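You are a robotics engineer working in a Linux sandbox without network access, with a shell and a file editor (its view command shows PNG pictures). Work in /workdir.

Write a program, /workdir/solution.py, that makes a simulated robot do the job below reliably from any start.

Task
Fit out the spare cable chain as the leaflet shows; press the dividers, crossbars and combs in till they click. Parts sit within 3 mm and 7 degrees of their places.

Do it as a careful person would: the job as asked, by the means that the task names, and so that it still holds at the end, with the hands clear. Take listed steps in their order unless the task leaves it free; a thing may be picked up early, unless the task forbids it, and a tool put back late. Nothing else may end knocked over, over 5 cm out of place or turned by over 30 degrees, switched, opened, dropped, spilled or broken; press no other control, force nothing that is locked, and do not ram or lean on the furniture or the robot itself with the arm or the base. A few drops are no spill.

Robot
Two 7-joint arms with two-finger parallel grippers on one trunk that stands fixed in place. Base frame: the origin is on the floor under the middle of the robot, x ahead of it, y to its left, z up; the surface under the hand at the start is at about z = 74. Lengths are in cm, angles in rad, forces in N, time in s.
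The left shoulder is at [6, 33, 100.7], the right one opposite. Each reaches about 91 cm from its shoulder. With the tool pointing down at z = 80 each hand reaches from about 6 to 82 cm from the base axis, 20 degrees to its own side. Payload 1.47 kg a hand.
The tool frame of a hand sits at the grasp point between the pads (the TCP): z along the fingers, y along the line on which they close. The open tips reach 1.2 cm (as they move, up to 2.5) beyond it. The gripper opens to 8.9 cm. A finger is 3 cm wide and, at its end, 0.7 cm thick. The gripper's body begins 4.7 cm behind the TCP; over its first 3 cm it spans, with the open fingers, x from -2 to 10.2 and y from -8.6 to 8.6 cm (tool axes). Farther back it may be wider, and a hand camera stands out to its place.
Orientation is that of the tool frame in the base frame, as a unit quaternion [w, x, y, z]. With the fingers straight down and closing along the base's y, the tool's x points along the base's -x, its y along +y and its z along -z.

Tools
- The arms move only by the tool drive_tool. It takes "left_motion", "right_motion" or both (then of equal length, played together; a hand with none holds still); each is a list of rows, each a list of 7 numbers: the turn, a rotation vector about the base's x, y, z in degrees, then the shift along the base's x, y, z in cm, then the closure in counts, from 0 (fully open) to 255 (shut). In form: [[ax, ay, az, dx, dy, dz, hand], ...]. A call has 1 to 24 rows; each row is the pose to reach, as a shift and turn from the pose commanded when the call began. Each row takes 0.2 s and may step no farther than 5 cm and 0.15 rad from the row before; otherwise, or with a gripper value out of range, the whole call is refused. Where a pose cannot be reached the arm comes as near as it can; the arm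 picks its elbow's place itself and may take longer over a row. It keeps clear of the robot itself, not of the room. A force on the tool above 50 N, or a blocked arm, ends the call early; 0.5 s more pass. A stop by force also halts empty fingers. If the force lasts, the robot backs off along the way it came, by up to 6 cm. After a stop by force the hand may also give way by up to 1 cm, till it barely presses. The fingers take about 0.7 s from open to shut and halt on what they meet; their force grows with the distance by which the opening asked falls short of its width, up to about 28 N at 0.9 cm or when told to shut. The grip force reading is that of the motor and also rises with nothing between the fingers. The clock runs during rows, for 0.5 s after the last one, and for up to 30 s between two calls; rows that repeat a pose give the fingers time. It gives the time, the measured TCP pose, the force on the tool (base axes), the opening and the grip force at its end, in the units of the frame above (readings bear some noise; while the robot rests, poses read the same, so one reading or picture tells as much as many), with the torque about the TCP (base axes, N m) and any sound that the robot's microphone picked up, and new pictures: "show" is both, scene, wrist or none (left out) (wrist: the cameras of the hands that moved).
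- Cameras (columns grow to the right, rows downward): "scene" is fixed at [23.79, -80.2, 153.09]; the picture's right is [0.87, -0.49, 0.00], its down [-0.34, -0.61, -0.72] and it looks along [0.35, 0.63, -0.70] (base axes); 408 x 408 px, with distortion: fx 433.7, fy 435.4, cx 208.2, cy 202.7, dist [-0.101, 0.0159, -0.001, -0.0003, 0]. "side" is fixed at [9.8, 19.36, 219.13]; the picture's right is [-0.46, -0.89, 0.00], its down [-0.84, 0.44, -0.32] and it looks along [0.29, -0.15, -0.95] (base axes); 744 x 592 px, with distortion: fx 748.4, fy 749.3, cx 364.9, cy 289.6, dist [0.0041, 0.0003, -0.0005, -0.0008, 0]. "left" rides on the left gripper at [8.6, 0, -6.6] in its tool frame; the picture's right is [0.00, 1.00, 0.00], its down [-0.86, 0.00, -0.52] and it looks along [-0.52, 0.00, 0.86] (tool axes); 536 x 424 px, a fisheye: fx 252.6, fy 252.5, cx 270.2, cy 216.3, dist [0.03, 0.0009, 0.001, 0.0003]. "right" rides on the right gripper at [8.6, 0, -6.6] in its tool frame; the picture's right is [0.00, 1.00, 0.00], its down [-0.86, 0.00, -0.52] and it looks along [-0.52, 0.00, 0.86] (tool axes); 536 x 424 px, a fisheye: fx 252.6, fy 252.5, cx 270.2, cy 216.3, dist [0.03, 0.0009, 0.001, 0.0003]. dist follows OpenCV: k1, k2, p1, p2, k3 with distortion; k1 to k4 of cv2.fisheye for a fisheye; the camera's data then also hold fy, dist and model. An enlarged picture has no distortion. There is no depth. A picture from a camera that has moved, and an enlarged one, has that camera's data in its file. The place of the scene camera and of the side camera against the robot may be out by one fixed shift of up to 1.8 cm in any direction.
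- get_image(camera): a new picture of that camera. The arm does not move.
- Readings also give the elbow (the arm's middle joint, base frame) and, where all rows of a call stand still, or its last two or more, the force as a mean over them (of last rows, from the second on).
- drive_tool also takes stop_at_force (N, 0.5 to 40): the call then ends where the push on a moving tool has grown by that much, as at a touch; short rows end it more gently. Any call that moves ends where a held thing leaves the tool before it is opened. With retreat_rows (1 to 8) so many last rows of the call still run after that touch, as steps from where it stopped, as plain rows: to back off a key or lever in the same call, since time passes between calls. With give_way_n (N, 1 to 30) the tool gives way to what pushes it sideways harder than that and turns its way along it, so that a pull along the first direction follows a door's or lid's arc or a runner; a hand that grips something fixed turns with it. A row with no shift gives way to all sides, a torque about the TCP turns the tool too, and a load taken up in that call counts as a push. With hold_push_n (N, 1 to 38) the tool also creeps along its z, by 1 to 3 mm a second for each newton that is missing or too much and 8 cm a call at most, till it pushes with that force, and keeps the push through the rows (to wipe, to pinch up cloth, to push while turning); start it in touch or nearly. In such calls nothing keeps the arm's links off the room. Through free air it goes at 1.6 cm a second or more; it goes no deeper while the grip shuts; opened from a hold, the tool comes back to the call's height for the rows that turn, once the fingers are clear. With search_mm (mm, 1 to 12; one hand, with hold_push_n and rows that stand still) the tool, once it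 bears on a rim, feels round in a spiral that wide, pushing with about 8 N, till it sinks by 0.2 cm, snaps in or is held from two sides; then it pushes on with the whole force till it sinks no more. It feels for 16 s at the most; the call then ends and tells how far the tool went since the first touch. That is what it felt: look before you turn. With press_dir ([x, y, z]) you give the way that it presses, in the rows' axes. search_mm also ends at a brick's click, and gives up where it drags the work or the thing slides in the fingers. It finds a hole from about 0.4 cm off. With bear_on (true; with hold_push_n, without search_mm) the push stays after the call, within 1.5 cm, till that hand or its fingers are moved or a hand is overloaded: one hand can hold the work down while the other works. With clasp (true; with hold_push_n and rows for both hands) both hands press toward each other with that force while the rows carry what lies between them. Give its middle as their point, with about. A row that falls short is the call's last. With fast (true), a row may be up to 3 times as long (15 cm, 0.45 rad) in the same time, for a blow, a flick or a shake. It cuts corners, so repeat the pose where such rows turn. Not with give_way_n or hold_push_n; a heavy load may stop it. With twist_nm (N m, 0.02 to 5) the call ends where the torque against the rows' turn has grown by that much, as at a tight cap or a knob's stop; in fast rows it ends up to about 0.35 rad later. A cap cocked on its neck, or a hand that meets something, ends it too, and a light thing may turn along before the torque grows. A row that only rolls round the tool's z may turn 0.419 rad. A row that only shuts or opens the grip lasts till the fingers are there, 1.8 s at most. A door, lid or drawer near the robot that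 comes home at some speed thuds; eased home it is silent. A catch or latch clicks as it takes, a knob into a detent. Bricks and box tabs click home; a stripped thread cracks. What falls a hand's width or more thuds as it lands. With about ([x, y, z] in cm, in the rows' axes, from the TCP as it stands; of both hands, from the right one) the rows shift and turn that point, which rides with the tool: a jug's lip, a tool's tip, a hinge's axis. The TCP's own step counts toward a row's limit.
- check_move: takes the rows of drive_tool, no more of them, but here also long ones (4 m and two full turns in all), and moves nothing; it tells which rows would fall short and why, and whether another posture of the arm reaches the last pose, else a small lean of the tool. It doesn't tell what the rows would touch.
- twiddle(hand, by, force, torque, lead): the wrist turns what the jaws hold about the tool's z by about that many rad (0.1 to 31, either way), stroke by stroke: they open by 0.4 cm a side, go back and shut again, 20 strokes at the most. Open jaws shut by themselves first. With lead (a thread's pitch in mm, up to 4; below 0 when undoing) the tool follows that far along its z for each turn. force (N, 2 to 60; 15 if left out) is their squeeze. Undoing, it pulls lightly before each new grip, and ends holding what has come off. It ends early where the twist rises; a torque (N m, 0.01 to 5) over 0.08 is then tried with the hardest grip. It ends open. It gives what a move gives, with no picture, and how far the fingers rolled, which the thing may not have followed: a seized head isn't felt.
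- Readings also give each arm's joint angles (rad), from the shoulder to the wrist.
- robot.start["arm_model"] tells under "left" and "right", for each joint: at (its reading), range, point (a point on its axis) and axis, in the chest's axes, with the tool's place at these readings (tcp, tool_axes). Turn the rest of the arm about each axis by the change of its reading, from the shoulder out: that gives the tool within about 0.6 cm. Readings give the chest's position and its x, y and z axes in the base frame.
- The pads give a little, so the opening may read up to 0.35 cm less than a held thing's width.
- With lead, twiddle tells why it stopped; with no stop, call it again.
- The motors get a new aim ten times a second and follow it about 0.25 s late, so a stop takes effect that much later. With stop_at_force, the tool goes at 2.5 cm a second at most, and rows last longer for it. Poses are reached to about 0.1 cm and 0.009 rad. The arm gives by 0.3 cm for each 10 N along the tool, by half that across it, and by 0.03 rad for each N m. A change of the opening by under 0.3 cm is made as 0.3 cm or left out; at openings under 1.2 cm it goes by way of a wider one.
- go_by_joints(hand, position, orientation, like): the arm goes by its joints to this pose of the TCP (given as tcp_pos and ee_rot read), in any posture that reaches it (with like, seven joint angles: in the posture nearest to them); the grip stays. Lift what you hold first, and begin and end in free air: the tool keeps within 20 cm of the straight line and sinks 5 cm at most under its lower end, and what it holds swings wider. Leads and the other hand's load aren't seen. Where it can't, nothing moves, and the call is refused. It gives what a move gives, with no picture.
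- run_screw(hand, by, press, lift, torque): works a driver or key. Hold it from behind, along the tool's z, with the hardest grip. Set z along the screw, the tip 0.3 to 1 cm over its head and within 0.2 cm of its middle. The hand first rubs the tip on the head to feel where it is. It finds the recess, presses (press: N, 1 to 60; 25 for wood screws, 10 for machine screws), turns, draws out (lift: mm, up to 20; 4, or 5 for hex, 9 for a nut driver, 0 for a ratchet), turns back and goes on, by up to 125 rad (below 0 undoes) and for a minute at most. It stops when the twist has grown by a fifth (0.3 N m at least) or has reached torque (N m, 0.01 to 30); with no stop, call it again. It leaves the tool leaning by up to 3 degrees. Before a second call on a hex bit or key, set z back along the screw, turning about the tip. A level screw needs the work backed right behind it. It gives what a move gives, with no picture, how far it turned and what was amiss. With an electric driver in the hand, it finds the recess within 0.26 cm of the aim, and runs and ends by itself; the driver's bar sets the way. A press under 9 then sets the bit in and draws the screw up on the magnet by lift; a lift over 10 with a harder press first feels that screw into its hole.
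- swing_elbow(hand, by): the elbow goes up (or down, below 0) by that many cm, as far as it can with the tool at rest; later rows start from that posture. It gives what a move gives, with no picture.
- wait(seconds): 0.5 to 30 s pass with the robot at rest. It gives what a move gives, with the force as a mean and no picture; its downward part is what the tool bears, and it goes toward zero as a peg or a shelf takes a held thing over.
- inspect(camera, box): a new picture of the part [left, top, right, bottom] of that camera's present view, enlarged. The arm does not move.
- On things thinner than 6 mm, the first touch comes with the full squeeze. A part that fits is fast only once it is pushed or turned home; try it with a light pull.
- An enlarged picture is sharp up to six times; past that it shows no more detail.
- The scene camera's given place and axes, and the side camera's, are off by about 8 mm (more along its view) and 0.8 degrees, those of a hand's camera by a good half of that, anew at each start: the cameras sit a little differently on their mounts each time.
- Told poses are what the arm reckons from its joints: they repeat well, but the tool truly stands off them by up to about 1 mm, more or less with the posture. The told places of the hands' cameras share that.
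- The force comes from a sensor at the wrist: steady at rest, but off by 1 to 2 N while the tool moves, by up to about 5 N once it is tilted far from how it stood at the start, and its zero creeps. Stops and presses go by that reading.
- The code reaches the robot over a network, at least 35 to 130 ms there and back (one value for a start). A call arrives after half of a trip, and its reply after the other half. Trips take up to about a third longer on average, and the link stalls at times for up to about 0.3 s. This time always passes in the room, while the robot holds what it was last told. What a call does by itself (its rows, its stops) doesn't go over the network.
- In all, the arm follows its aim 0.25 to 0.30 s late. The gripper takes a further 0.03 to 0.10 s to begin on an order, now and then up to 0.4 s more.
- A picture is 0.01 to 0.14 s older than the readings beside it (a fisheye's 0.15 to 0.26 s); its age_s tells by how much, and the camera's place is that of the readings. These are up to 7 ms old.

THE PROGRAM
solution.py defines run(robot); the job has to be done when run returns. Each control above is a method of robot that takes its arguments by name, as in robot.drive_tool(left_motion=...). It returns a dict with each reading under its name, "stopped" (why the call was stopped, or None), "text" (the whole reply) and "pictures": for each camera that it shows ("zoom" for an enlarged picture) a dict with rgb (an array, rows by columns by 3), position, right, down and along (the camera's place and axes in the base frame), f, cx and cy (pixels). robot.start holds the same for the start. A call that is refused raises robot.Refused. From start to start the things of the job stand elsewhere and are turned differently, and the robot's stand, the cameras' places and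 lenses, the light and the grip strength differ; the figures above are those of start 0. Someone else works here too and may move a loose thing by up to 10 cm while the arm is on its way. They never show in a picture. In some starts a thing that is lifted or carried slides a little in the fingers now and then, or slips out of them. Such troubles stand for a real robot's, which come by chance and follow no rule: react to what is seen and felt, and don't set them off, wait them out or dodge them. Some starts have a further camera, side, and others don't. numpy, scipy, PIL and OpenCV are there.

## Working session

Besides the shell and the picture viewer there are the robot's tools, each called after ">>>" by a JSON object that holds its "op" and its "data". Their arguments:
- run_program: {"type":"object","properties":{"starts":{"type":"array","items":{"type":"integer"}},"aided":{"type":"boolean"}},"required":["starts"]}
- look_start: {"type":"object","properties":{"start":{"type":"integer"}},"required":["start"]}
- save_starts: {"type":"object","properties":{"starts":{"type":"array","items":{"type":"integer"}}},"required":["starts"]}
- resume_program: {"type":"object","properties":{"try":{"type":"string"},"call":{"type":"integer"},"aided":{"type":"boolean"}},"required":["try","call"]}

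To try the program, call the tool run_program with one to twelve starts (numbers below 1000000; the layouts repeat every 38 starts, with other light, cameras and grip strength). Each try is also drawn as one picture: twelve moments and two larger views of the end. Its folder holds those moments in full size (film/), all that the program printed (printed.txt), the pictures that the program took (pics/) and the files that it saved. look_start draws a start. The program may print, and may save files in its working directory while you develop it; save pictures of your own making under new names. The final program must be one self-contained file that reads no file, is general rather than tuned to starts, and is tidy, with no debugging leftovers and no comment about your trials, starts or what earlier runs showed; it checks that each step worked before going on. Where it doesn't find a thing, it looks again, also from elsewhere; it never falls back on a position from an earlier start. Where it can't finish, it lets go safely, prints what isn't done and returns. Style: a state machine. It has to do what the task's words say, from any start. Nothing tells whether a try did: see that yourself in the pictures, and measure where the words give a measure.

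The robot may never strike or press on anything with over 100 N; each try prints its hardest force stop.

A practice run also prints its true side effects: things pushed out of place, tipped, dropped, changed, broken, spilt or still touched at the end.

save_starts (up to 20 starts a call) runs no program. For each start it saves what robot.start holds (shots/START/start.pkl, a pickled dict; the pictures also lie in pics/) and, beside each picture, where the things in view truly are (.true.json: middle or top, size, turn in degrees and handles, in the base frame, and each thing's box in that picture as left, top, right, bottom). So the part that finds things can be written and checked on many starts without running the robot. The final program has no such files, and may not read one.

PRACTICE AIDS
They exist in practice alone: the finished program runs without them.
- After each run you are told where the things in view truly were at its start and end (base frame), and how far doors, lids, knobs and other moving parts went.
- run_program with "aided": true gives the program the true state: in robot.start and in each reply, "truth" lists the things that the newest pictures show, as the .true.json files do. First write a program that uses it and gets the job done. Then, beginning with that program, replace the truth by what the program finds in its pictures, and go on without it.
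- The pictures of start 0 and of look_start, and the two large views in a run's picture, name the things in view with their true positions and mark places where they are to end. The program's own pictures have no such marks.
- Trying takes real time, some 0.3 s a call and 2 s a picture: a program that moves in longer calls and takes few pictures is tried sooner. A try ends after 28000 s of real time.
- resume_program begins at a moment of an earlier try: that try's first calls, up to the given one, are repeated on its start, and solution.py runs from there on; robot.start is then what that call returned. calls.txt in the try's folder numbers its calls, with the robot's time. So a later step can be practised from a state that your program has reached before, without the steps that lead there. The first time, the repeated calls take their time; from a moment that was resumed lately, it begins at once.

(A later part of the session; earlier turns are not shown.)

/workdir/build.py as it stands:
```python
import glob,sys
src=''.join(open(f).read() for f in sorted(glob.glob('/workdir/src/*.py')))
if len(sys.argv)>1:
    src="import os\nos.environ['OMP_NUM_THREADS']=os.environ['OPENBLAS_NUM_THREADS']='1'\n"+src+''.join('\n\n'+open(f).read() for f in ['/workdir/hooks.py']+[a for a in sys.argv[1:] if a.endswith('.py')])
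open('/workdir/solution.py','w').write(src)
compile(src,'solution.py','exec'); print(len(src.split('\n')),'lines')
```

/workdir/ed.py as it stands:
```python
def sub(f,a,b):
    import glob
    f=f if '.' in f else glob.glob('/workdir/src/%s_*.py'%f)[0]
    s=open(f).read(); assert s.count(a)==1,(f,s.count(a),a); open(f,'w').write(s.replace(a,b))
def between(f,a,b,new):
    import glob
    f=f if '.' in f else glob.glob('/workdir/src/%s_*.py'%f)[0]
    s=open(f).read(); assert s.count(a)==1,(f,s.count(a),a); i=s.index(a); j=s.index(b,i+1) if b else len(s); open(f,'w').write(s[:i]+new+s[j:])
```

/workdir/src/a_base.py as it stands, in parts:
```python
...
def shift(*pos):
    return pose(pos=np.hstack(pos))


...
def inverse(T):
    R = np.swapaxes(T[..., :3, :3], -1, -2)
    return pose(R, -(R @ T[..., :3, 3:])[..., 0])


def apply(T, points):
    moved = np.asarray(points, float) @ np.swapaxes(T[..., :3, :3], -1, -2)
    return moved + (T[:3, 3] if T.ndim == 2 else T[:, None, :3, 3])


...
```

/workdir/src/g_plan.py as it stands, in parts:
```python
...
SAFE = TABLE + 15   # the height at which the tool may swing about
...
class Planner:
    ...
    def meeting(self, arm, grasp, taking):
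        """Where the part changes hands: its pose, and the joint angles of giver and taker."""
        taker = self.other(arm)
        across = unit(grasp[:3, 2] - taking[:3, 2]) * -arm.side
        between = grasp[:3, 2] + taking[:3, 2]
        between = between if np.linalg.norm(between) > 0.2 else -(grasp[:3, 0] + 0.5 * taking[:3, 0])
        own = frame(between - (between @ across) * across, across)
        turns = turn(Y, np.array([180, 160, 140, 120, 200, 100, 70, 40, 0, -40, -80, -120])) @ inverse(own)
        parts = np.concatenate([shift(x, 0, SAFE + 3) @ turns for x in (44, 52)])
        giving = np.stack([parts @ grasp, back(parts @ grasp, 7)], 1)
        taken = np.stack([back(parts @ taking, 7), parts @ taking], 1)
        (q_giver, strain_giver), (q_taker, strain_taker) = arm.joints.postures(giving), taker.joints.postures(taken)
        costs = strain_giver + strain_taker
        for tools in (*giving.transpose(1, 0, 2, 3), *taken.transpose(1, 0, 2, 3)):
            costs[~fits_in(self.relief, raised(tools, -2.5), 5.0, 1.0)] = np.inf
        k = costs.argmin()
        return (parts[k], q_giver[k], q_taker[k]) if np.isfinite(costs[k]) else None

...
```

```bash
cd /workdir && python - <<'EOF'
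exec(open('ed.py').read())
sub('g','''        parts = np.concatenate([shift(x, 0, SAFE + 3) @ turns for x in (44, 52)])''','''        parts = np.concatenate([shift(x, 0, SAFE + 3) @ turns for x in (39, 44, 52)])''')
sub('g','''        costs = strain_giver + strain_taker
''','''        over_chain = np.abs(apply(inverse(self.world.chain), parts[:, :3, 3])[:, 0]) < 10
        costs = strain_giver + strain_taker + over_chain
''')
EOF
python build.py dev; cat lg.sh; cat sb.sh; grep -h "update" runs/028*/log.txt | cut -c1-70 | awk '{print $2,$3,$4,$5}' | sort | uniq | head -20
```

```text
2531 lines
#!/bin/bash
# lg.sh RUN [all]  : condensed log
d=/workdir/runs/$1; [ -d $d ] || d=$(ls -d /workdir/runs/$1* | tail -1)
if [ -z "$2" ]; then grep -v "^#" $d/log.txt | cut -c1-230; else awk -v a=$2 -v b=$3 '/^#[0-9]/{n=substr($1,2)+0} n>=a&&n<=b' $d/log.txt | grep -v " pic " | sed 's/stopped in row \([0-9]*\) ([a-z]* hand): /STOP\1 /; s/the force on the tool changed by as much as was asked.*got/force/; s/; the commanded pose is now the measured one//; s/.stop_at_force./sf/' | cut -c1-260; fi
#!/bin/bash
# sb.sh RUN [before] [after]: context of setbacks
./lg.sh $1 | cut -c1-175 | grep -B${2:-4} -A${3:-3} '^!!'
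('[56.4 0.02 74. ]
('[56.4 15.07 74. ]
('[56.41 15. 73.97] r[-0.
('[56.41 5.01 74. ]
('[56.43 15.04 74. ]
('[56.45 0.08 74. ]
('[56.47 0.04 73.98] r[
('[56.48 0.04 74. ]
('[56.49 5.06 74. ]
('[56.5 15.01 74. ]
('[56.54 9.87 74. ]
('[56.61 0.05 74. ]
('[61.26 -4.86 74. ]
('[61.46 10.01 74. ]
('[61.48 15.02 74. ]
('[61.49 10.04 73.97] r[
```

>>> {"op": "run_program", "data": {"starts": [100,101,102,103,104,105,106,107,108,109,110,111]}}

```text
start 100: the program ran to its end; ended at 1257 s after 903 calls; force stops 0; side effects: none; picture: runs/039_start100/film.png
truly, at the start (base frame, cm): chain shelf middle [61.1, -24.4, 76.1], turned -102.0 degrees; chain shelf middle [59.7, -30.8, 76.1], turned -102.0 degrees; chain divider middle [60.6, -3.0, 75.6], turned -162.0 degrees; chain divider middle [48.2, -0.5, 74.4], turned -121.0 degrees; chain divider middle [58.2, -6.7, 75.3], turned 179.0 degrees; chain divider middle [70.3, -15.3, 74.4], turned -150.0 degrees; chain crossbar middle [85.7, 42.8, 74.7], turned 17.0 degrees; chain crossbar middle [34.6, 38.5, 74.7], turned -36.0 degrees; chain crossbar middle [48.7, 36.0, 74.7], turned -81.0 degrees; chain crossbar middle [73.2, 32.4, 74.7], turned 25.0 degrees; chain crossbar middle [76.5, 47.4, 74.7], turned -2.0 degrees; tie comb middle [40.6, 12.8, 74.6], turned -140.0 degrees; tie comb middle [87.8, -25.7, 74.6], turned 154.0 degrees; divider holder middle [53.8, -26.2, 74.9], turned -102.0 degrees
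truly, at the end (base frame, cm): chain shelf middle [61.6, 3.8, 77.4], turned -90.0 degrees; chain shelf middle [61.6, 16.2, 77.4], turned 90.0 degrees; chain divider middle [59.7, 16.2, 76.8], turned 90.0 degrees; chain divider middle [59.7, 3.8, 76.8], turned 90.0 degrees; chain divider middle [63.3, 16.2, 76.8], turned 90.0 degrees; chain divider middle [63.3, 3.8, 76.8], turned 90.0 degrees; chain crossbar middle [61.5, 10.0, 79.1], turned 90.0 degrees; chain crossbar middle [61.5, -2.4, 79.1], turned -90.0 degrees; chain crossbar middle [61.5, 16.2, 79.1], turned -90.0 degrees; chain crossbar middle [61.5, 22.4, 79.1], turned 90.0 degrees; chain crossbar middle [61.5, 3.8, 79.1], turned -90.0 degrees; tie comb middle [61.5, -8.7, 76.5], turned -90.0 degrees; tie comb middle [61.5, 28.7, 76.5], turned 90.0 degrees; divider holder middle [53.8, -26.2, 74.9], turned -102.0 degrees
pick: the right hand has lost what it held

start 101: the program ran to its end; ended at 1055 s after 812 calls; force stops 0; side effects: none; picture: runs/039_start101/film.png
truly, at the start (base frame, cm): chain shelf middle [74.2, -37.7, 76.1], turned -98.0 degrees; chain shelf middle [73.2, -44.2, 76.1], turned -98.0 degrees; chain divider middle [47.7, -10.0, 74.4], turned 102.0 degrees; chain divider middle [36.4, -37.1, 74.4], turned 9.0 degrees; chain divider middle [40.5, -10.1, 74.4], turned -179.0 degrees; chain divider middle [46.6, -20.5, 74.4], turned -154.0 degrees; chain crossbar middle [55.9, 30.7, 74.7], turned 4.0 degrees; chain crossbar middle [48.9, -2.7, 74.7], turned -23.0 degrees; chain crossbar middle [37.5, 4.7, 74.7], turned -160.0 degrees; chain crossbar middle [45.7, 23.6, 74.7], turned -65.0 degrees; chain crossbar middle [67.4, 35.7, 74.7], turned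 89.0 degrees; tie comb middle [69.7, 23.8, 74.6], turned 144.0 degrees; tie comb middle [61.9, -25.8, 75.6], turned -90.0 degrees; divider holder middle [67.0, -40.0, 74.9], turned -98.0 degrees
truly, at the end (base frame, cm): chain shelf middle [61.4, -11.2, 77.4], turned 90.0 degrees; chain shelf middle [61.5, 1.2, 77.4], turned -90.0 degrees; chain divider middle [59.7, -11.2, 76.8], turned -90.0 degrees; chain divider middle [63.3, 1.2, 76.8], turned -90.0 degrees; chain divider middle [63.3, -11.2, 76.8], turned -90.0 degrees; chain divider middle [59.7, 1.2, 76.8], turned 90.0 degrees; chain crossbar middle [61.5, 1.2, 79.1], turned 90.0 degrees; chain crossbar middle [61.5, -11.2, 79.1], turned -90.0 degrees; chain crossbar middle [61.5, -17.4, 79.1], turned 90.0 degrees; chain crossbar middle [61.5, 7.4, 79.1], turned -90.0 degrees; chain crossbar middle [61.5, -5.0, 79.1], turned 90.0 degrees; tie comb middle [61.5, -23.7, 76.5], turned 90.0 degrees; tie comb middle [61.5, 13.7, 76.5], turned 89.0 degrees; divider holder middle [67.0, -40.0, 74.9], turned -98.0 degrees
carry: the left arm was stopped: stopped (left hand): the held thing left the tool; the commanded pose is now the measured one
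pick: the right hand has lost what it held

start 102: the program ran to its end; ended at 1119 s after 876 calls; force stops 0; side effects: none; picture: runs/039_start102/film.png
truly, at the start (base frame, cm): chain shelf middle [74.6, -23.0, 76.1], turned -92.0 degrees; chain shelf middle [74.4, -29.6, 76.1], turned -92.0 degrees; chain divider middle [48.7, -5.0, 74.4], turned 81.0 degrees; chain divider middle [40.0, -14.1, 74.4], turned 80.0 degrees; chain divider middle [79.6, -14.8, 74.4], turned 55.0 degrees; chain divider middle [39.8, 1.5, 74.4], turned -21.0 degrees; chain crossbar middle [45.4, 46.0, 74.7], turned -103.0 degrees; chain crossbar middle [45.4, 18.8, 74.7], turned 51.0 degrees; chain crossbar middle [65.8, 37.0, 74.7], turned 16.0 degrees; chain crossbar middle [63.2, 53.3, 74.7], turned -86.0 degrees; chain crossbar middle [79.1, 48.7, 74.7], turned 173.0 degrees; tie comb middle [72.9, 42.0, 74.6], turned -177.0 degrees; tie comb middle [79.2, 30.1, 74.6], turned 151.0 degrees; divider holder middle [67.7, -26.1, 74.9], turned -92.0 degrees; comb holder middle [76.0, 10.0, 74.8], turned -90.0 degrees
truly, at the end (base frame, cm): chain shelf middle [61.5, 16.2, 77.4], turned 90.0 degrees; chain shelf middle [61.5, 3.8, 77.4], turned 90.0 degrees; chain divider middle [63.3, 16.2, 76.8], turned -90.0 degrees; chain divider middle [63.3, 3.8, 76.8], turned -90.0 degrees; chain divider middle [59.7, 3.8, 76.8], turned -90.0 degrees; chain divider middle [59.7, 16.2, 76.8], turned 90.0 degrees; chain crossbar middle [61.5, 10.0, 79.1], turned -90.0 degrees; chain crossbar middle [61.5, -2.4, 79.1], turned 90.0 degrees; chain crossbar middle [61.5, 16.2, 79.1], turned 90.0 degrees; chain crossbar middle [61.5, 22.4, 79.1], turned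 -90.0 degrees; chain crossbar middle [61.5, 3.8, 79.1], turned 90.0 degrees; tie comb middle [61.5, -8.7, 76.5], turned -90.0 degrees; tie comb middle [61.5, 28.7, 76.5], turned 90.0 degrees; divider holder middle [67.7, -26.1, 74.9], turned -92.0 degrees
let_go: the left arm fell 0.5 cm and 1 degrees short
check: the crossbar is not in its place

start 103: the program ran to its end; ended at 1057 s after 851 calls; force stops 0; side effects: none; picture: runs/039_start103/film.png
truly, at the start (base frame, cm): chain shelf middle [71.8, -34.2, 76.1], turned -90.0 degrees; chain shelf middle [71.8, -40.8, 76.1], turned -90.0 degrees; chain divider middle [56.9, -28.0, 75.5], turned 45.0 degrees; chain divider middle [50.2, -23.4, 74.4], turned 56.0 degrees; chain divider middle [73.6, -21.8, 74.4], turned -111.0 degrees; chain divider middle [58.2, -50.4, 74.4], turned 112.0 degrees; chain crossbar middle [55.0, 30.8, 74.7], turned 7.0 degrees; chain crossbar middle [70.0, 20.1, 74.7], turned -115.0 degrees; chain crossbar middle [36.7, 22.1, 74.7], turned -22.0 degrees; chain crossbar middle [45.2, 17.3, 74.7], turned 174.0 degrees; chain crossbar middle [73.3, 35.4, 74.7], turned -173.0 degrees; tie comb middle [45.0, -0.3, 74.6], turned -119.0 degrees; tie comb middle [62.3, -1.1, 75.8], turned -17.0 degrees
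truly, at the end (base frame, cm): chain shelf middle [61.5, -11.2, 77.4], turned -90.0 degrees; chain shelf middle [61.5, 1.2, 77.4], turned 90.0 degrees; chain divider middle [63.3, -11.2, 76.8], turned 90.0 degrees; chain divider middle [63.3, 1.2, 76.8], turned -90.0 degrees; chain divider middle [59.7, -11.2, 76.8], turned 90.0 degrees; chain divider middle [59.7, 1.2, 76.8], turned 90.0 degrees; chain crossbar middle [61.5, 1.2, 79.1], turned 90.0 degrees; chain crossbar middle [61.5, 7.4, 79.1], turned -90.0 degrees; chain crossbar middle [61.5, -17.4, 79.1], turned -90.0 degrees; chain crossbar middle [61.5, -11.2, 79.1], turned 90.0 degrees; chain crossbar middle [61.5, -5.0, 79.1], turned 90.0 degrees; tie comb middle [61.5, 13.7, 76.5], turned 90.0 degrees; tie comb middle [61.5, -23.7, 76.5], turned -90.0 degrees; divider holder middle [65.0, -37.5, 74.9], turned -90.0 degrees
pick: the jaws shut to 1.2 cm on the shelf, not to 2.4
hand_over: the right arm was stopped: stopped (right hand): the held thing left the tool; the commanded pose is now the measured one

start 104: the program ran to its end; ended at 1340 s after 993 calls; force stops 0; side effects: none; picture: runs/039_start104/film.png
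truly, at the start (base frame, cm): chain shelf middle [67.4, -32.3, 76.1], turned -82.0 degrees; chain shelf middle [68.4, -38.9, 76.1], turned -82.0 degrees; chain divider middle [49.1, -3.2, 74.8], turned 176.0 degrees; chain divider middle [31.0, -6.5, 74.4], turned 178.0 degrees; chain divider middle [69.6, -21.0, 74.4], turned 73.0 degrees; chain divider middle [64.0, -3.3, 74.8], turned -179.0 degrees; chain crossbar middle [32.2, 18.2, 74.7], turned 173.0 degrees; chain crossbar middle [31.8, 1.0, 74.7], turned -50.0 degrees; chain crossbar middle [60.2, 30.2, 74.7], turned -109.0 degrees; chain crossbar middle [32.2, 30.3, 74.7], turned -80.0 degrees; chain crossbar middle [72.2, 43.5, 74.7], turned 147.0 degrees; tie comb middle [75.4, 22.4, 74.6], turned 156.0 degrees; tie comb middle [56.3, -7.8, 75.8], turned -141.0 degrees; divider holder middle [61.2, -36.5, 74.9], turned -82.0 degrees; comb holder middle [71.0, 0.0, 74.8], turned -90.0 degrees
truly, at the end (base frame, cm): chain shelf middle [56.6, -6.2, 77.4], turned 90.0 degrees; chain shelf middle [56.5, 6.2, 77.4], turned -90.0 degrees; chain divider middle [54.7, -6.2, 76.8], turned -90.0 degrees; chain divider middle [54.7, 6.2, 76.8], turned 90.0 degrees; chain divider middle [58.3, 6.2, 76.8], turned -90.0 degrees; chain divider middle [58.3, -6.2, 76.8], turned 90.0 degrees; chain crossbar middle [56.5, -6.2, 79.1], turned 90.0 degrees; chain crossbar middle [56.5, -12.4, 79.1], turned -90.0 degrees; chain crossbar middle [56.5, 0.0, 79.1], turned -90.0 degrees; chain crossbar middle [56.5, 6.2, 79.1], turned -90.0 degrees; chain crossbar middle [56.5, 12.4, 79.1], turned 90.0 degrees; tie comb middle [56.5, 18.7, 76.5], turned -90.0 degrees; tie comb middle [56.5, -18.7, 76.5], turned -90.0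 degrees; divider holder middle [61.2, -36.5, 74.9], turned -82.0 degrees
insert: the divider does not go in
hand_over: the right arm was stopped: stopped (left hand): the held thing left the tool; the commanded pose is now the measured one
pick: the right arm fell 1.7 cm and 0 degrees short
pick: the right arm fell 1.3 cm and 0 degrees short
locate: the right arm finds no free way

start 105: the program ran to its end; ended at 1019 s after 791 calls; force stops 0; side effects: none; picture: runs/039_start105/film.png
truly, at the start (base frame, cm): chain shelf middle [64.8, -16.0, 76.1], turned -90.0 degrees; chain shelf middle [64.7, -22.6, 76.1], turned -90.0 degrees; chain divider middle [53.4, -5.3, 75.6], turned 9.0 degrees; chain divider middle [34.1, -3.2, 74.4], turned -37.0 degrees; chain divider middle [47.6, 7.1, 74.7], turned -34.0 degrees; chain divider middle [75.3, -13.5, 74.4], turned -30.0 degrees; chain crossbar middle [64.8, 47.6, 74.7], turned -149.0 degrees; chain crossbar middle [74.4, 34.4, 74.7], turned -77.0 degrees; chain crossbar middle [91.8, 39.9, 74.7], turned 90.0 degrees; chain crossbar middle [42.2, 34.4, 74.7], turned -146.0 degrees; chain crossbar middle [51.7, 39.0, 74.7], turned -157.0 degrees; tie comb middle [45.3, -2.0, 74.8], turned 168.0 degrees; tie comb middle [65.8, 24.5, 74.9], turned 0.0 degrees; divider holder middle [58.0, -19.3, 74.9], turned -90.0 degrees; comb holder middle [71.0, 10.0, 74.8], turned -90.0 degrees
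truly, at the end (base frame, cm): chain shelf middle [56.5, 16.2, 77.4], turned -90.0 degrees; chain shelf middle [56.5, 3.8, 77.4], turned 90.0 degrees; chain divider middle [58.3, 16.2, 76.8], turned 90.0 degrees; chain divider middle [54.7, 16.2, 76.8], turned 90.0 degrees; chain divider middle [54.7, 3.8, 76.8], turned -90.0 degrees; chain divider middle [58.3, 3.8, 76.8], turned -90.0 degrees; chain crossbar middle [56.5, 10.0, 79.1], turned -90.0 degrees; chain crossbar middle [56.5, 22.4, 79.1], turned -90.0 degrees; chain crossbar middle [56.5, -2.4, 79.1], turned 90.0 degrees; chain crossbar middle [56.5, 3.8, 79.1], turned -90.0 degrees; chain crossbar middle [56.5, 16.2, 79.1], turned -90.0 degrees; tie comb middle [56.5, 28.7, 76.5], turned -90.0 degrees; tie comb middle [56.5, -8.7, 76.5], turned -90.0 degrees; divider holder middle [58.0, -19.3, 74.9], turned -90.0 degrees
pick: the right hand has lost what it held

start 106: the program ran to its end; ended at 1090 s after 853 calls; force stops 0; side effects: none; picture: runs/039_start106/film.png
truly, at the start (base frame, cm): chain shelf middle [66.8, -24.2, 76.1], turned -90.0 degrees; chain shelf middle [66.8, -30.8, 76.1], turned -90.0 degrees; chain divider middle [30.1, -12.6, 74.4], turned 150.0 degrees; chain divider middle [75.7, -20.2, 74.4], turned 75.0 degrees; chain divider middle [65.9, -40.6, 74.4], turned -152.0 degrees; chain divider middle [34.9, -10.5, 74.4], turned 0.0 degrees; chain crossbar middle [39.6, 0.3, 74.7], turned -105.0 degrees; chain crossbar middle [80.4, 26.5, 74.7], turned -66.0 degrees; chain crossbar middle [35.2, 33.9, 74.7], turned 128.0 degrees; chain crossbar middle [65.2, 40.8, 74.7], turned -107.0 degrees; chain crossbar middle [79.1, 35.9, 74.7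], turned 67.0 degrees; tie comb middle [40.1, 24.3, 74.6], turned -81.0 degrees; tie comb middle [56.1, 19.5, 75.8], turned 36.0 degrees; divider holder middle [60.0, -27.5, 74.9], turned -90.0 degrees; comb holder middle [71.0, 5.0, 74.8], turned -90.0 degrees
truly, at the end (base frame, cm): chain shelf middle [56.5, -1.2, 77.4], turned -90.0 degrees; chain shelf middle [56.5, 11.2, 77.4], turned -90.0 degrees; chain divider middle [54.7, 11.2, 76.8], turned 90.0 degrees; chain divider middle [54.7, -1.2, 76.8], turned -90.0 degrees; chain divider middle [58.3, 11.2, 76.8], turned -90.0 degrees; chain divider middle [58.3, -1.2, 76.8], turned 90.0 degrees; chain crossbar middle [56.5, -7.4, 79.1], turned -90.0 degrees; chain crossbar middle [56.5, 17.4, 79.1], turned -90.0 degrees; chain crossbar middle [56.5, -1.2, 79.1], turned 90.0 degrees; chain crossbar middle [56.5, 11.2, 79.1], turned 90.0 degrees; chain crossbar middle [56.5, 5.0, 79.1], turned 90.0 degrees; tie comb middle [56.5, -13.7, 76.5], turned -90.0 degrees; tie comb middle [56.5, 23.7, 76.5], turned -90.0 degrees; divider holder middle [60.0, -27.5, 74.9], turned -90.0 degrees
carry: the left arm was stopped: stopped (left hand): the held thing left the tool; the commanded pose is now the measured one
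pick: the jaws shut to 0.0 cm on the crossbar, not to 2.2

start 107: the program ran to its end; ended at 992 s after 815 calls; force stops 0; side effects: none; picture: runs/039_start107/film.png
truly, at the start (base frame, cm): chain shelf middle [72.1, -19.8, 76.1], turned -91.0 degrees; chain shelf middle [72.1, -26.4, 76.1], turned -91.0 degrees; chain divider middle [43.5, 13.3, 74.4], turned -178.0 degrees; chain divider middle [58.1, -34.6, 74.4], turned -147.0 degrees; chain divider middle [48.4, -21.3, 74.4], turned 141.0 degrees; chain divider middle [59.5, 8.7, 75.5], turned -1.0 degrees; chain crossbar middle [91.7, 41.6, 74.7], turned 49.0 degrees; chain crossbar middle [70.9, 32.8, 74.7], turned 124.0 degrees; chain crossbar middle [42.8, 47.2, 74.7], turned 58.0 degrees; chain crossbar middle [39.0, 23.1, 74.7], turned 26.0 degrees; chain crossbar middle [66.9, 51.1, 74.7], turned 151.0 degrees; tie comb middle [56.1, 37.6, 74.6], turned 28.0 degrees; tie comb middle [34.3, 5.0, 74.6], turned -91.0 degrees; divider holder middle [65.3, -23.0, 74.9], turned -91.0 degrees; comb holder middle [71.0, 10.0, 74.8], turned -90.0 degrees
truly, at the end (base frame, cm): chain shelf middle [56.5, 16.2, 77.4], turned 90.0 degrees; chain shelf middle [56.6, 3.8, 77.4], turned -90.0 degrees; chain divider middle [58.3, 3.8, 76.8], turned 90.0 degrees; chain divider middle [54.7, 3.8, 76.8], turned -90.0 degrees; chain divider middle [54.7, 16.2, 76.8], turned 90.0 degrees; chain divider middle [58.3, 16.2, 76.8], turned -90.0 degrees; chain crossbar middle [56.5, 22.4, 79.1], turned -90.0 degrees; chain crossbar middle [56.5, 16.2, 79.1], turned 90.0 degrees; chain crossbar middle [56.5, 3.8, 79.1], turned 90.0 degrees; chain crossbar middle [56.5, -2.4,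 79.1], turned 90.0 degrees; chain crossbar middle [56.5, 10.0, 79.1], turned 90.0 degrees; tie comb middle [56.5, -8.7, 76.5], turned -90.0 degrees; tie comb middle [56.5, 28.7, 76.5], turned -90.0 degrees; divider holder middle [65.3, -23.0, 74.9], turned -91.0 degrees
pick: the right hand has lost what it held
pick: the fingers met something on their way to the crossbar

start 108: the program ran to its end; ended at 994 s after 783 calls; force stops 0; side effects: none; picture: runs/039_start108/film.png
truly, at the start (base frame, cm): chain shelf middle [73.9, -33.6, 76.1], turned -101.0 degrees; chain shelf middle [72.7, -40.1, 76.1], turned -101.0 degrees; chain divider middle [45.5, -29.0, 74.4], turned 170.0 degrees; chain divider middle [74.5, -20.8, 74.4], turned 176.0 degrees; chain divider middle [29.7, -7.2, 74.4], turned -72.0 degrees; chain divider middle [59.0, -19.2, 75.6], turned 76.0 degrees; chain crossbar middle [61.4, 27.3, 74.7], turned -138.0 degrees; chain crossbar middle [84.1, 30.5, 74.7], turned -63.0 degrees; chain crossbar middle [45.8, 22.8, 74.7], turned -43.0 degrees; chain crossbar middle [80.4, 40.5, 74.7], turned -61.0 degrees; chain crossbar middle [49.0, 38.7, 74.7], turned 144.0 degrees; tie comb middle [38.9, 4.3, 74.6], turned -29.0 degrees; tie comb middle [70.3, 24.4, 74.6], turned -9.0 degrees; comb holder middle [71.0, 0.0, 74.8], turned -90.0 degrees; divider holder middle [66.6, -35.5, 74.9], turned -101.0 degrees
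truly, at the end (base frame, cm): chain shelf middle [56.5, -6.2, 77.4], turned -90.0 degrees; chain shelf middle [56.5, 6.2, 77.4], turned 90.0 degrees; chain divider middle [54.7, -6.2, 76.8], turned -90.0 degrees; chain divider middle [54.7, 6.2, 76.8], turned -90.0 degrees; chain divider middle [58.3, -6.2, 76.8], turned -90.0 degrees; chain divider middle [58.3, 6.2, 76.8], turned -90.0 degrees; chain crossbar middle [56.5, 6.2, 79.1], turned -90.0 degrees; chain crossbar middle [56.5, -6.2, 79.1], turned -90.0 degrees; chain crossbar middle [56.5, 0.0, 79.1], turned -90.0 degrees; chain crossbar middle [56.5, -12.4, 79.1], turned -90.0 degrees; chain crossbar middle [56.5, 12.4, 79.1], turned 90.0 degrees; tie comb middle [56.5, 18.7, 76.5], turned -91.0 degrees; tie comb middle [56.5, -18.7, 76.5], turned -90.0 degrees; divider holder middle [66.6, -35.5, 74.9], turned -101.0 degrees
insert: the divider does not go in
measure: the divider is not seen in the hand

start 109: the program ran to its end; ended at 1283 s after 967 calls; force stops 0; side effects: none; picture: runs/039_start109/film.png
truly, at the start (base frame, cm): chain shelf middle [69.9, -22.9, 76.1], turned -82.0 degrees; chain shelf middle [70.9, -29.4, 76.1], turned -82.0 degrees; chain divider middle [80.7, -24.3, 74.4], turned -65.0 degrees; chain divider middle [64.0, -0.7, 75.6], turned -47.0 degrees; chain divider middle [74.5, -37.9, 74.4], turned 154.0 degrees; chain divider middle [51.8, -33.0, 75.2], turned 67.0 degrees; chain crossbar middle [44.8, 10.0, 74.7], turned -119.0 degrees; chain crossbar middle [46.9, 29.3, 74.7], turned 18.0 degrees; chain crossbar middle [59.8, 37.0, 74.7], turned 0.0 degrees; chain crossbar middle [66.4, 37.0, 74.7], turned -26.0 degrees; chain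 crossbar middle [75.3, 37.4, 74.7], turned 14.0 degrees; tie comb middle [85.0, 36.2, 74.6], turned 175.0 degrees; tie comb middle [63.8, 10.3, 75.8], turned 14.0 degrees; comb holder middle [76.0, 5.0, 74.8], turned -90.0 degrees
truly, at the end (base frame, cm): chain shelf middle [61.5, -1.2, 77.4], turned -90.0 degrees; chain shelf middle [61.5, 11.2, 77.4], turned -90.0 degrees; chain divider middle [63.3, -1.2, 76.8], turned -90.0 degrees; chain divider middle [63.3, 11.2, 76.8], turned 90.0 degrees; chain divider middle [59.7, -1.2, 76.8], turned 90.0 degrees; chain divider middle [59.7, 11.2, 76.8], turned -90.0 degrees; chain crossbar middle [61.5, -7.4, 79.1], turned -90.0 degrees; chain crossbar middle [61.5, 17.4, 79.1], turned 90.0 degrees; chain crossbar middle [61.5, 11.2, 79.1], turned -90.0 degrees; chain crossbar middle [61.5, -1.2, 79.1], turned -90.0 degrees; chain crossbar middle [61.5, 5.0, 79.1], turned 90.0 degrees; tie comb middle [61.5, -13.7, 76.5], turned 90.0 degrees; tie comb middle [61.5, 23.7, 76.5], turned -90.0 degrees; divider holder middle [63.7, -27.2, 74.9], turned -82.0 degrees
pick: the jaws shut to 0.0 cm on the comb, not to 3.8

start 110: the program ran to its end; ended at 1294 s after 920 calls; force stops 0; side effects: none; picture: runs/039_start110/film.png
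truly, at the start (base frame, cm): chain shelf middle [77.4, -12.0, 76.1], turned -89.0 degrees; chain shelf middle [77.5, -18.6, 76.1], turned -89.0 degrees; chain divider middle [70.5, 13.3, 74.6], turned -158.0 degrees; chain divider middle [62.1, -33.3, 74.4], turned -171.0 degrees; chain divider middle [50.5, -28.2, 74.4], turned 39.0 degrees; chain divider middle [58.5, 3.9, 75.5], turned -10.0 degrees; chain crossbar middle [42.4, 40.8, 74.7], turned -72.0 degrees; chain crossbar middle [55.3, 47.9, 74.7], turned -46.0 degrees; chain crossbar middle [46.8, 59.4, 74.7], turned -102.0 degrees; chain crossbar middle [43.0, 23.0, 74.7], turned -99.0 degrees; chain crossbar middle [71.1, 57.9, 74.7], turned 136.0 degrees; tie comb middle [89.1, 43.9, 74.6], turned 91.0 degrees; tie comb middle [46.7, 12.2, 74.6], turned 25.0 degrees
truly, at the end (base frame, cm): chain shelf middle [61.5, 21.2, 77.4], turned -90.0 degrees; chain shelf middle [61.6, 8.8, 77.4], turned -90.0 degrees; chain divider middle [59.7, 8.8, 76.8], turned -90.0 degrees; chain divider middle [63.3, 8.8, 76.8], turned 90.0 degrees; chain divider middle [59.7, 21.2, 76.8], turned 90.0 degrees; chain divider middle [63.3, 21.2, 76.8], turned -90.0 degrees; chain crossbar middle [61.5, 15.0, 79.1], turned -90.0 degrees; chain crossbar middle [61.5, 21.2, 79.1], turned -90.0 degrees; chain crossbar middle [61.5, 8.8, 79.1], turned -90.0 degrees; chain crossbar middle [61.5, 27.4, 79.1], turned -90.0 degrees; chain crossbar middle [61.5, 2.6, 79.1], turned 90.0 degrees; tie comb middle [61.5, -3.7, 76.5], turned 90.0 degrees; tie comb middle [61.5, 33.7, 76.5], turned 90.0 degrees
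hand_over: the right arm was stopped: stopped (right hand): the held thing left the tool; the commanded pose is now the measured one
carry: the left arm was stopped: stopped (left hand): the held thing left the tool; the commanded pose is now the measured one

start 111: the program ran to its end; ended at 2212 s after 1684 calls; force stops 0; side effects: none; picture: runs/039_start111/film.png
truly, at the start (base frame, cm): chain shelf middle [73.0, -24.5, 76.1], turned -86.0 degrees; chain shelf middle [73.5, -31.1, 76.1], turned -86.0 degrees; chain divider middle [50.5, -41.1, 74.4], turned -42.0 degrees; chain divider middle [53.9, -29.2, 74.4], turned -22.0 degrees; chain divider middle [58.4, -41.0, 74.4], turned -118.0 degrees; chain divider middle [51.5, -7.2, 74.4], turned -78.0 degrees; chain crossbar middle [53.5, 32.8, 74.7], turned -88.0 degrees; chain crossbar middle [40.5, 15.2, 74.7], turned -97.0 degrees; chain crossbar middle [53.5, 47.8, 74.7], turned -174.0 degrees; chain crossbar middle [68.5, 38.5, 74.7], turned 178.0 degrees; chain crossbar middle [76.1, 35.0, 74.7], turned 176.0 degrees; tie comb middle [71.4, 11.6, 74.6], turned -4.0 degrees; tie comb middle [62.9, -14.7, 75.8], turned -70.0 degrees
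truly, at the end (base frame, cm): chain shelf middle [61.6, 11.2, 77.4], turned -90.0 degrees; chain shelf middle [61.6, -1.2, 77.4], turned 90.0 degrees; chain divider middle [63.3, 11.2, 76.8], turned 90.0 degrees; chain divider middle [63.3, -1.2, 76.8], turned 91.0 degrees; chain divider middle [59.7, 11.2, 76.8], turned -90.0 degrees; chain divider middle [59.7, -1.2, 76.8], turned 89.0 degrees; chain crossbar middle [61.5, 17.4, 79.1], turned -90.0 degrees; chain crossbar middle [61.5, -7.4, 79.1], turned -90.0 degrees; chain crossbar middle [61.5, 5.0, 79.1], turned 90.0 degrees; chain crossbar middle [61.5, -1.2, 79.1], turned 90.0 degrees; chain crossbar middle [61.5, 11.2, 79.1], turned 90.0 degrees; tie comb middle [60.9, -9.4, 75.6], turned 90.0 degrees; tie comb middle [61.5, 23.7, 76.5], turned -90.0 degrees; divider holder middle [66.5, -28.3, 74.9], turned -86.0 degrees
nudge: the fingers met something beside the comb
nudge: the fingers met something beside the comb
check: the comb is not in its place
Not done: 1 x comb
```

```bash
cd /workdir; tail -qn1 runs/039*/log.txt; ./lg.sh 039_start111 | awk '/== (locate|choose) comb/{f=1} f' | cut -c1-200 | head -150
```

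```text
END cpu 126 calls 903 pics 182 clicks 11
END cpu 96 calls 811 pics 171 clicks 11
END cpu 108 calls 875 pics 181 clicks 12
END cpu 99 calls 849 pics 178 clicks 11
END cpu 138 calls 986 pics 195 clicks 11
END cpu 78 calls 788 pics 166 clicks 11
END cpu 100 calls 850 pics 176 clicks 11
END cpu 107 calls 809 pics 171 clicks 11
END cpu 93 calls 781 pics 165 clicks 11
END cpu 133 calls 966 pics 193 clicks 11
END cpu 121 calls 919 pics 188 clicks 11
END cpu 172 calls 1682 pics 316 clicks 13
== locate comb call 123 cpu 17 setbacks 0
    refit_chain True 0.66 n662 moved [-0.12 -0.01 -0.02] now [61.52  5.03 73.98] r[-0. -0. -0.] (0.1s)
    relocate True 0.84 d[-0.04 -0.   -0.04] r[ 0. -0. -0.] at [ 62.83 -14.71  75.77] tilt 90  (0.7s)
== decide comb call 130 cpu 18 setbacks 0
    pick right lay pinch1 cost 8.9 gap 1.3 tilt 0 bite 0.78 (1.1s)
== pick comb call 130 cpu 19 setbacks 0
    verify 0.91 n288 d[ 0.02 -0.04 -0.06] r[-0.2  0.1  0.1]  (0.1s)
== measure comb call 140 cpu 20 setbacks 0
    see 0.88 n236 d[-0.01 -0.05 -0.11] r[0.1 0.  0. ] hold [1.35 0.01 1.86]  (0.2s)
== lay comb call 142 cpu 20 setbacks 0
== choose comb call 147 cpu 20 setbacks 0.5
== locate divider call 147 cpu 20 setbacks 0.5
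    relocate True 0.77 d[-0.03 -0.02  0.01] r[-0.   0.   0.7] at [ 50.5  -41.08  74.43] tilt 97  (0.6s)
== decide divider call 156 cpu 21 setbacks 0.5
    pick right pass pinch0 cost 4.1 gap 1.3 tilt 1 bite 0.93 (5.1s)
== pick divider call 156 cpu 26 setbacks 0.5
    verify 0.81 n262 d[-0.01 -0.01 -0.  ] r[ 0.3  0.1 -0.3]  (0.0s)
== measure divider call 166 cpu 26 setbacks 0.5
    see 0.75 n211 d[-0.03  0.03 -0.02] r[ 0.  0. -0.] hold [-2.42 -0.01  2.26]  (0.2s)
== hand_over divider call 168 cpu 27 setbacks 0.5
    see 0.84 n210 d[-0.03  0.04 -0.01] r[-0.1 -0.  -0.1] hold [-2.42  0.    2.27]  (0.1s)
== measure divider call 183 cpu 27 setbacks 0.5
    see 0.69 n82 d[-0.01 -0.01 -0.  ] r[-0.   0.1 -0. ] hold [-0.01 -0.01  2.37]  (0.2s)
== carry divider call 185 cpu 28 setbacks 0.5
== align divider call 186 cpu 28 setbacks 0.5
    refit_chain True 0.89 n325 moved [0.08 0.04 0.03] now [61.61  5.07 74.01] r[-0.  -0.   0.1] (0.1s)
    see 0.74 n84 d[-0.01  0.01 -0.01] r[-0.   0.2  0. ] hold [-0.01  0.01  2.36]  (0.2s)
    refit_chain True 0.89 n322 moved [ 0.02  0.   -0.01] now [61.64  5.07 74.  ] r[-0.  -0.   0.1] (0.1s)
== insert divider call 194 cpu 28 setbacks 0.5
== press divider call 196 cpu 28 setbacks 0.5
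== let_go divider call 202 cpu 28 setbacks 0.5
== check divider call 205 cpu 28 setbacks 0.5
    verify 0.87 n238 d[-0.03  0.02  0.06] r[-0.  -0.1 -0.2]  (0.0s)
== choose divider call 207 cpu 28 setbacks 0
== locate divider call 207 cpu 28 setbacks 0
    relocate True 0.76 d[-0.03 -0.06  0.05] r[-157.1   85.   -22. ] at [ 58.34 -41.03  74.47] tilt 97  (0.7s)
== decide divider call 216 cpu 29 setbacks 0
    pick right pass pinch0 cost 4.1 gap 1.3 tilt 1 bite 0.93 (4.6s)
== pick divider call 216 cpu 34 setbacks 0
    verify 0.80 n262 d[ 0.07  0.01 -0.  ] r[ 0.  -0.2 -0.3]  (0.0s)
== measure divider call 227 cpu 34 setbacks 0
    see 0.74 n211 d[-0.01  0.07  0.  ] r[0.1 0.  0.1] hold [-2.42  0.01  2.26]  (0.2s)
== hand_over divider call 229 cpu 35 setbacks 0
    see 0.78 n211 d[-0.01  0.05 -0.  ] r[0.2 0.  0.1] hold [-2.43 -0.    2.26]  (0.2s)
== measure divider call 244 cpu 35 setbacks 0
    see 0.76 n82 d[-0.  0. -0.] r[-0.  -0.1 -0. ] hold [-0.    0.    2.37]  (0.2s)
== carry divider call 246 cpu 35 setbacks 0
== align divider call 248 cpu 35 setbacks 0
    refit_chain True 0.81 n326 moved [-0.04  0.    0.  ] now [61.58  5.07 74.01] r[-0. -0.  0.] (0.1s)
    see 0.79 n83 d[-0.01  0.01 -0.  ] r[-0. -0. -0.] hold [-0.01  0.01  2.37]  (0.2s)
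    refit_chain True 0.85 n325 moved [ 0.03 -0.01 -0.  ] now [61.63  5.06 74.  ] r[-0.  -0.   0.1] (0.1s)
== insert divider call 256 cpu 36 setbacks 0
== press divider call 259 cpu 36 setbacks 0
== let_go divider call 260 cpu 36 setbacks 0
== check divider call 263 cpu 36 setbacks 0
    verify 0.85 n238 d[-0.03  0.12 -0.06] r[-0.1  0.1 -0. ]  (0.0s)
== choose divider call 265 cpu 36 setbacks 0
== locate divider call 265 cpu 36 setbacks 0
    relocate True 0.78 d[ 0.   -0.06  0.03] r[-0.   0.   0.6] at [ 53.86 -29.14  74.43] tilt 97  (0.6s)
== decide divider call 274 cpu 37 setbacks 0
    pick right pass pinch4 cost 9.8 gap 0.8 tilt 4 bite 0.32 (0.8s)
== pick divider call 274 cpu 38 setbacks 0
    verify 0.85 n254 d[ 0.06 -0.02 -0.  ] r[ 0.  -0.1  0.1]  (0.0s)
== measure divider call 285 cpu 38 setbacks 0
    see 0.82 n236 d[-0.02 -0.04  0.01] r[-2.9  0.4  0.6] hold [1.5  1.68 2.83]  (0.2s)
== hand_over divider call 287 cpu 38 setbacks 0
    see 0.87 n235 d[-0.03 -0.04  0.  ] r[-3.2  0.5  0.7] hold [1.49 1.68 2.82]  (0.2s)
== measure divider call 304 cpu 39 setbacks 0
    see 0.76 n59 d[-0.01  0.01 -0.1 ] r[-0.   0.1 -0. ] hold [-0.61  0.01  2.88]  (0.2s)
== carry divider call 306 cpu 39 setbacks 0
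== align divider call 307 cpu 39 setbacks 0
    refit_chain True 0.94 n349 moved [-0.02  0.01  0.01] now [61.61  5.08 74.01] r[-0. -0.  0.] (0.1s)
    see 0.88 n61 d[ 0.    0.01 -0.1 ] r[-0.   0.2  0. ] hold [-0.6   0.01  2.88]  (0.1s)
    refit_chain True 0.92 n350 moved [-0.01 -0.03 -0.02] now [61.6   5.04 73.99] r[-0. -0.  0.] (0.1s)
== insert divider call 315 cpu 40 setbacks 0
== press divider call 318 cpu 40 setbacks 0
== let_go divider call 323 cpu 40 setbacks 0
== check divider call 327 cpu 40 setbacks 0
    verify 0.86 n177 d[-0.04  0.05 -0.01] r[-0.1 -0.1  1. ]  (0.0s)
== choose divider call 329 cpu 40 setbacks 0
== locate divider call 329 cpu 40 setbacks 0
    refit_chain True 0.90 n313 moved [-0.25 -0.01 -0.02] now [61.35  5.04 73.97] r[ 0. -0.  0.] (0.2s)
    relocate True 0.75 d[-0.05  0.05  0.11] r[0.  0.  0.9] at [51.51 -7.18 74.54] tilt 97  (1.3s)
== decide divider call 338 cpu 41 setbacks 0
    pick left pass pinch0 cost 5.7 gap 1.3 tilt 7 bite 0.50 (5.1s)
== pick divider call 338 cpu 47 setbacks 0
    verify 0.80 n268 d[ 0.05  0.   -0.06] r[-0.1 -0.  -0.1]  (0.0s)
== measure divider call 349 cpu 47 setbacks 0
    see 0.72 n197 d[ 0.01 -0.03  0.04] r[0.6 0.8 0. ] hold [-1.25  0.01  2.53]  (0.2s)
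== hand_over divider call 351 cpu 47 setbacks 0
    see 0.67 n197 d[-0.   -0.02  0.04] r[0.9 0.9 0.3] hold [-1.26  0.02  2.53]  (0.2s)
== measure divider call 366 cpu 48 setbacks 0
    see 0.83 n162 d[0.   0.   0.01] r[-0.1 -0.2 -0. ] hold [1.2  0.   3.08]  (0.1s)
== carry divider call 368 cpu 48 setbacks 0
== align divider call 370 cpu 48 setbacks 0
    refit_chain True 0.91 n296 moved [ 0.21 -0.06  0.01] now [61.56  4.98 73.98] r[-0. -0. -0.] (0.1s)
    see 0.87 n162 d[0. 0. 0.] r[-0.  -0.2  0. ] hold [1.2  0.   3.08]  (0.1s)
    refit_chain True 0.86 n323 moved [-0.02  0.   -0.01] now [61.54  4.98 73.97] r[-0. -0.  0.] (0.1s)
== insert divider call 377 cpu 48 setbacks 0
== press divider call 380 cpu 48 setbacks 0
== let_go divider call 381 cpu 48 setbacks 0
== check divider call 385 cpu 48 setbacks 0
    verify 0.82 n230 d[-0.05  0.06  0.06] r[-0.2 -0.1 -0.8]  (0.0s)
== choose divider call 387 cpu 49 setbacks 0
== locate shelf call 387 cpu 49 setbacks 0
    relocate True 0.88 d[-0.01 -0.01 -0.01] r[-0.  -0.  -0.1] at [ 72.99 -24.53  76.1 ] tilt 0  (0.3s)
== decide shelf call 395 cpu 49 setbacks 0
    pick right pass pinch0 cost 4.2 gap 1.3 tilt 0 bite 1.13 (1.6s)
== pick shelf call 395 cpu 51 setbacks 0
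    verify 0.97 n177 d[-0.   -0.01 -0.05] r[-0.   0.1 -0.1]  (0.0s)
== measure shelf call 406 cpu 51 setbacks 0
    see 0.92 n117 d[-0.   -0.01  0.1 ] r[ 0.2  0.1 -0. ] hold [-0.02 -0.    1.47]  (0.1s)
== hand_over shelf call 408 cpu 51 setbacks 0
    see 0.92 n117 d[-0.01 -0.01  0.1 ] r[ 0.2  0.1 -0.2] hold [-0.03 -0.    1.47]  (0.1s)
== measure shelf call 423 cpu 52 setbacks 0
    see 0.86 n167 d[-0.    0.   -0.01] r[ 0.   0.7 -0. ] hold [-0.    0.    0.84]  (0.1s)
== carry shelf call 425 cpu 52 setbacks 0
== align shelf call 426 cpu 52 setbacks 0
    refit_chain True 0.93 n331 moved [0.06 0.11 0.04] now [61.6   5.09 74.01] r[ 0. -0.  0.] (0.1s)
    see 0.91 n172 d[-0.01  0.   -0.01] r[-0.1  1.7 -0.1] hold [-0.01  0.    0.84]  (0.1s)
    refit_chain True 0.91 n278 moved [-0.01 -0.01 -0.01] now [61.59  5.08 74.  ] r[-0. -0.  0.] (0.1s)
== insert shelf call 433 cpu 53 setbacks 0
== let_go shelf call 435 cpu 53 setbacks 0
== check shelf call 438 cpu 53 setbacks 0
    verify 0.97 n172 d[0.06 0.02 0.05] r[0.1 0.2 0.1]  (0.0s)
== choose shelf call 440 cpu 53 setbacks 0
== locate shelf call 440 cpu 53 setbacks 0
    relocate True 0.87 d[-0.02 -0.   -0.01] r[  0.   0. 180.] at [ 73.48 -31.09  76.1 ] tilt 0  (0.3s)
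== decide shelf call 449 cpu 53 setbacks 0
    pick right pass pinch0 cost 4.4 gap 1.3 tilt 0 bite 1.13 (0.9s)
== pick shelf call 449 cpu 54 setbacks 0
    verify 0.96 n177 d[ 0.01 -0.03 -0.  ] r[-0.1  0.3 -0. ]  (0.0s)
== measure shelf call 459 cpu 54 setbacks 0
    see 0.93 n119 d[-0.01 -0.02  0.  ] r[0.7 0.  0. ] hold [ 0.   -0.    1.48]  (0.1s)
== hand_over shelf call 461 cpu 55 setbacks 0
    see 0.91 n119 d[-0.   -0.03  0.  ] r[ 0.3 -0.  -0. ] hold [ 0.01 -0.    1.48]  (0.1s)
== measure shelf call 477 cpu 55 setbacks 0
    see 0.91 n166 d[-0.02 -0.01 -0.03] r[ 0.  -0.9 -0. ] hold [-0.32 -0.01  0.46]  (0.1s)
== carry shelf call 479 cpu 55 setbacks 0
== align shelf call 480 cpu 55 setbacks 0
    refit_chain True 0.93 n319 moved [ 0.06 -0.    0.01] now [61.64  5.08 74.02] r[ 0.  -0.   0.1] (0.1s)
    see 0.86 n169 d[ 0.03  0.01 -0.08] r[ 0.  -0.9 -0. ] hold [-0.27  0.01  0.42]  (0.1s)
    refit_chain True 0.89 n287 moved [-0.04 -0.01  0.  ] now [61.6   5.07 74.02] r[ 0.  -0.   0.1] (0.1s)
== insert shelf call 487 cpu 56 setbacks 0
== let_go shelf call 489 cpu 56 setbacks 0
== check shelf call 492 cpu 56 setbacks 0
    verify 0.96 n172 d[ 0.04 -0.    0.  ] r[ 0.3 -0.3  0.1]  (0.0s)
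== choose shelf call 494 cpu 56 setbacks 0
== locate crossbar call 494 cpu 56 setbacks 0
    relocate True 0.98 d[-0.    0.16 -0.01] r[ 0. -0. -0.] at [53.56 47.96 74.69] tilt 0  (0.3s)
```

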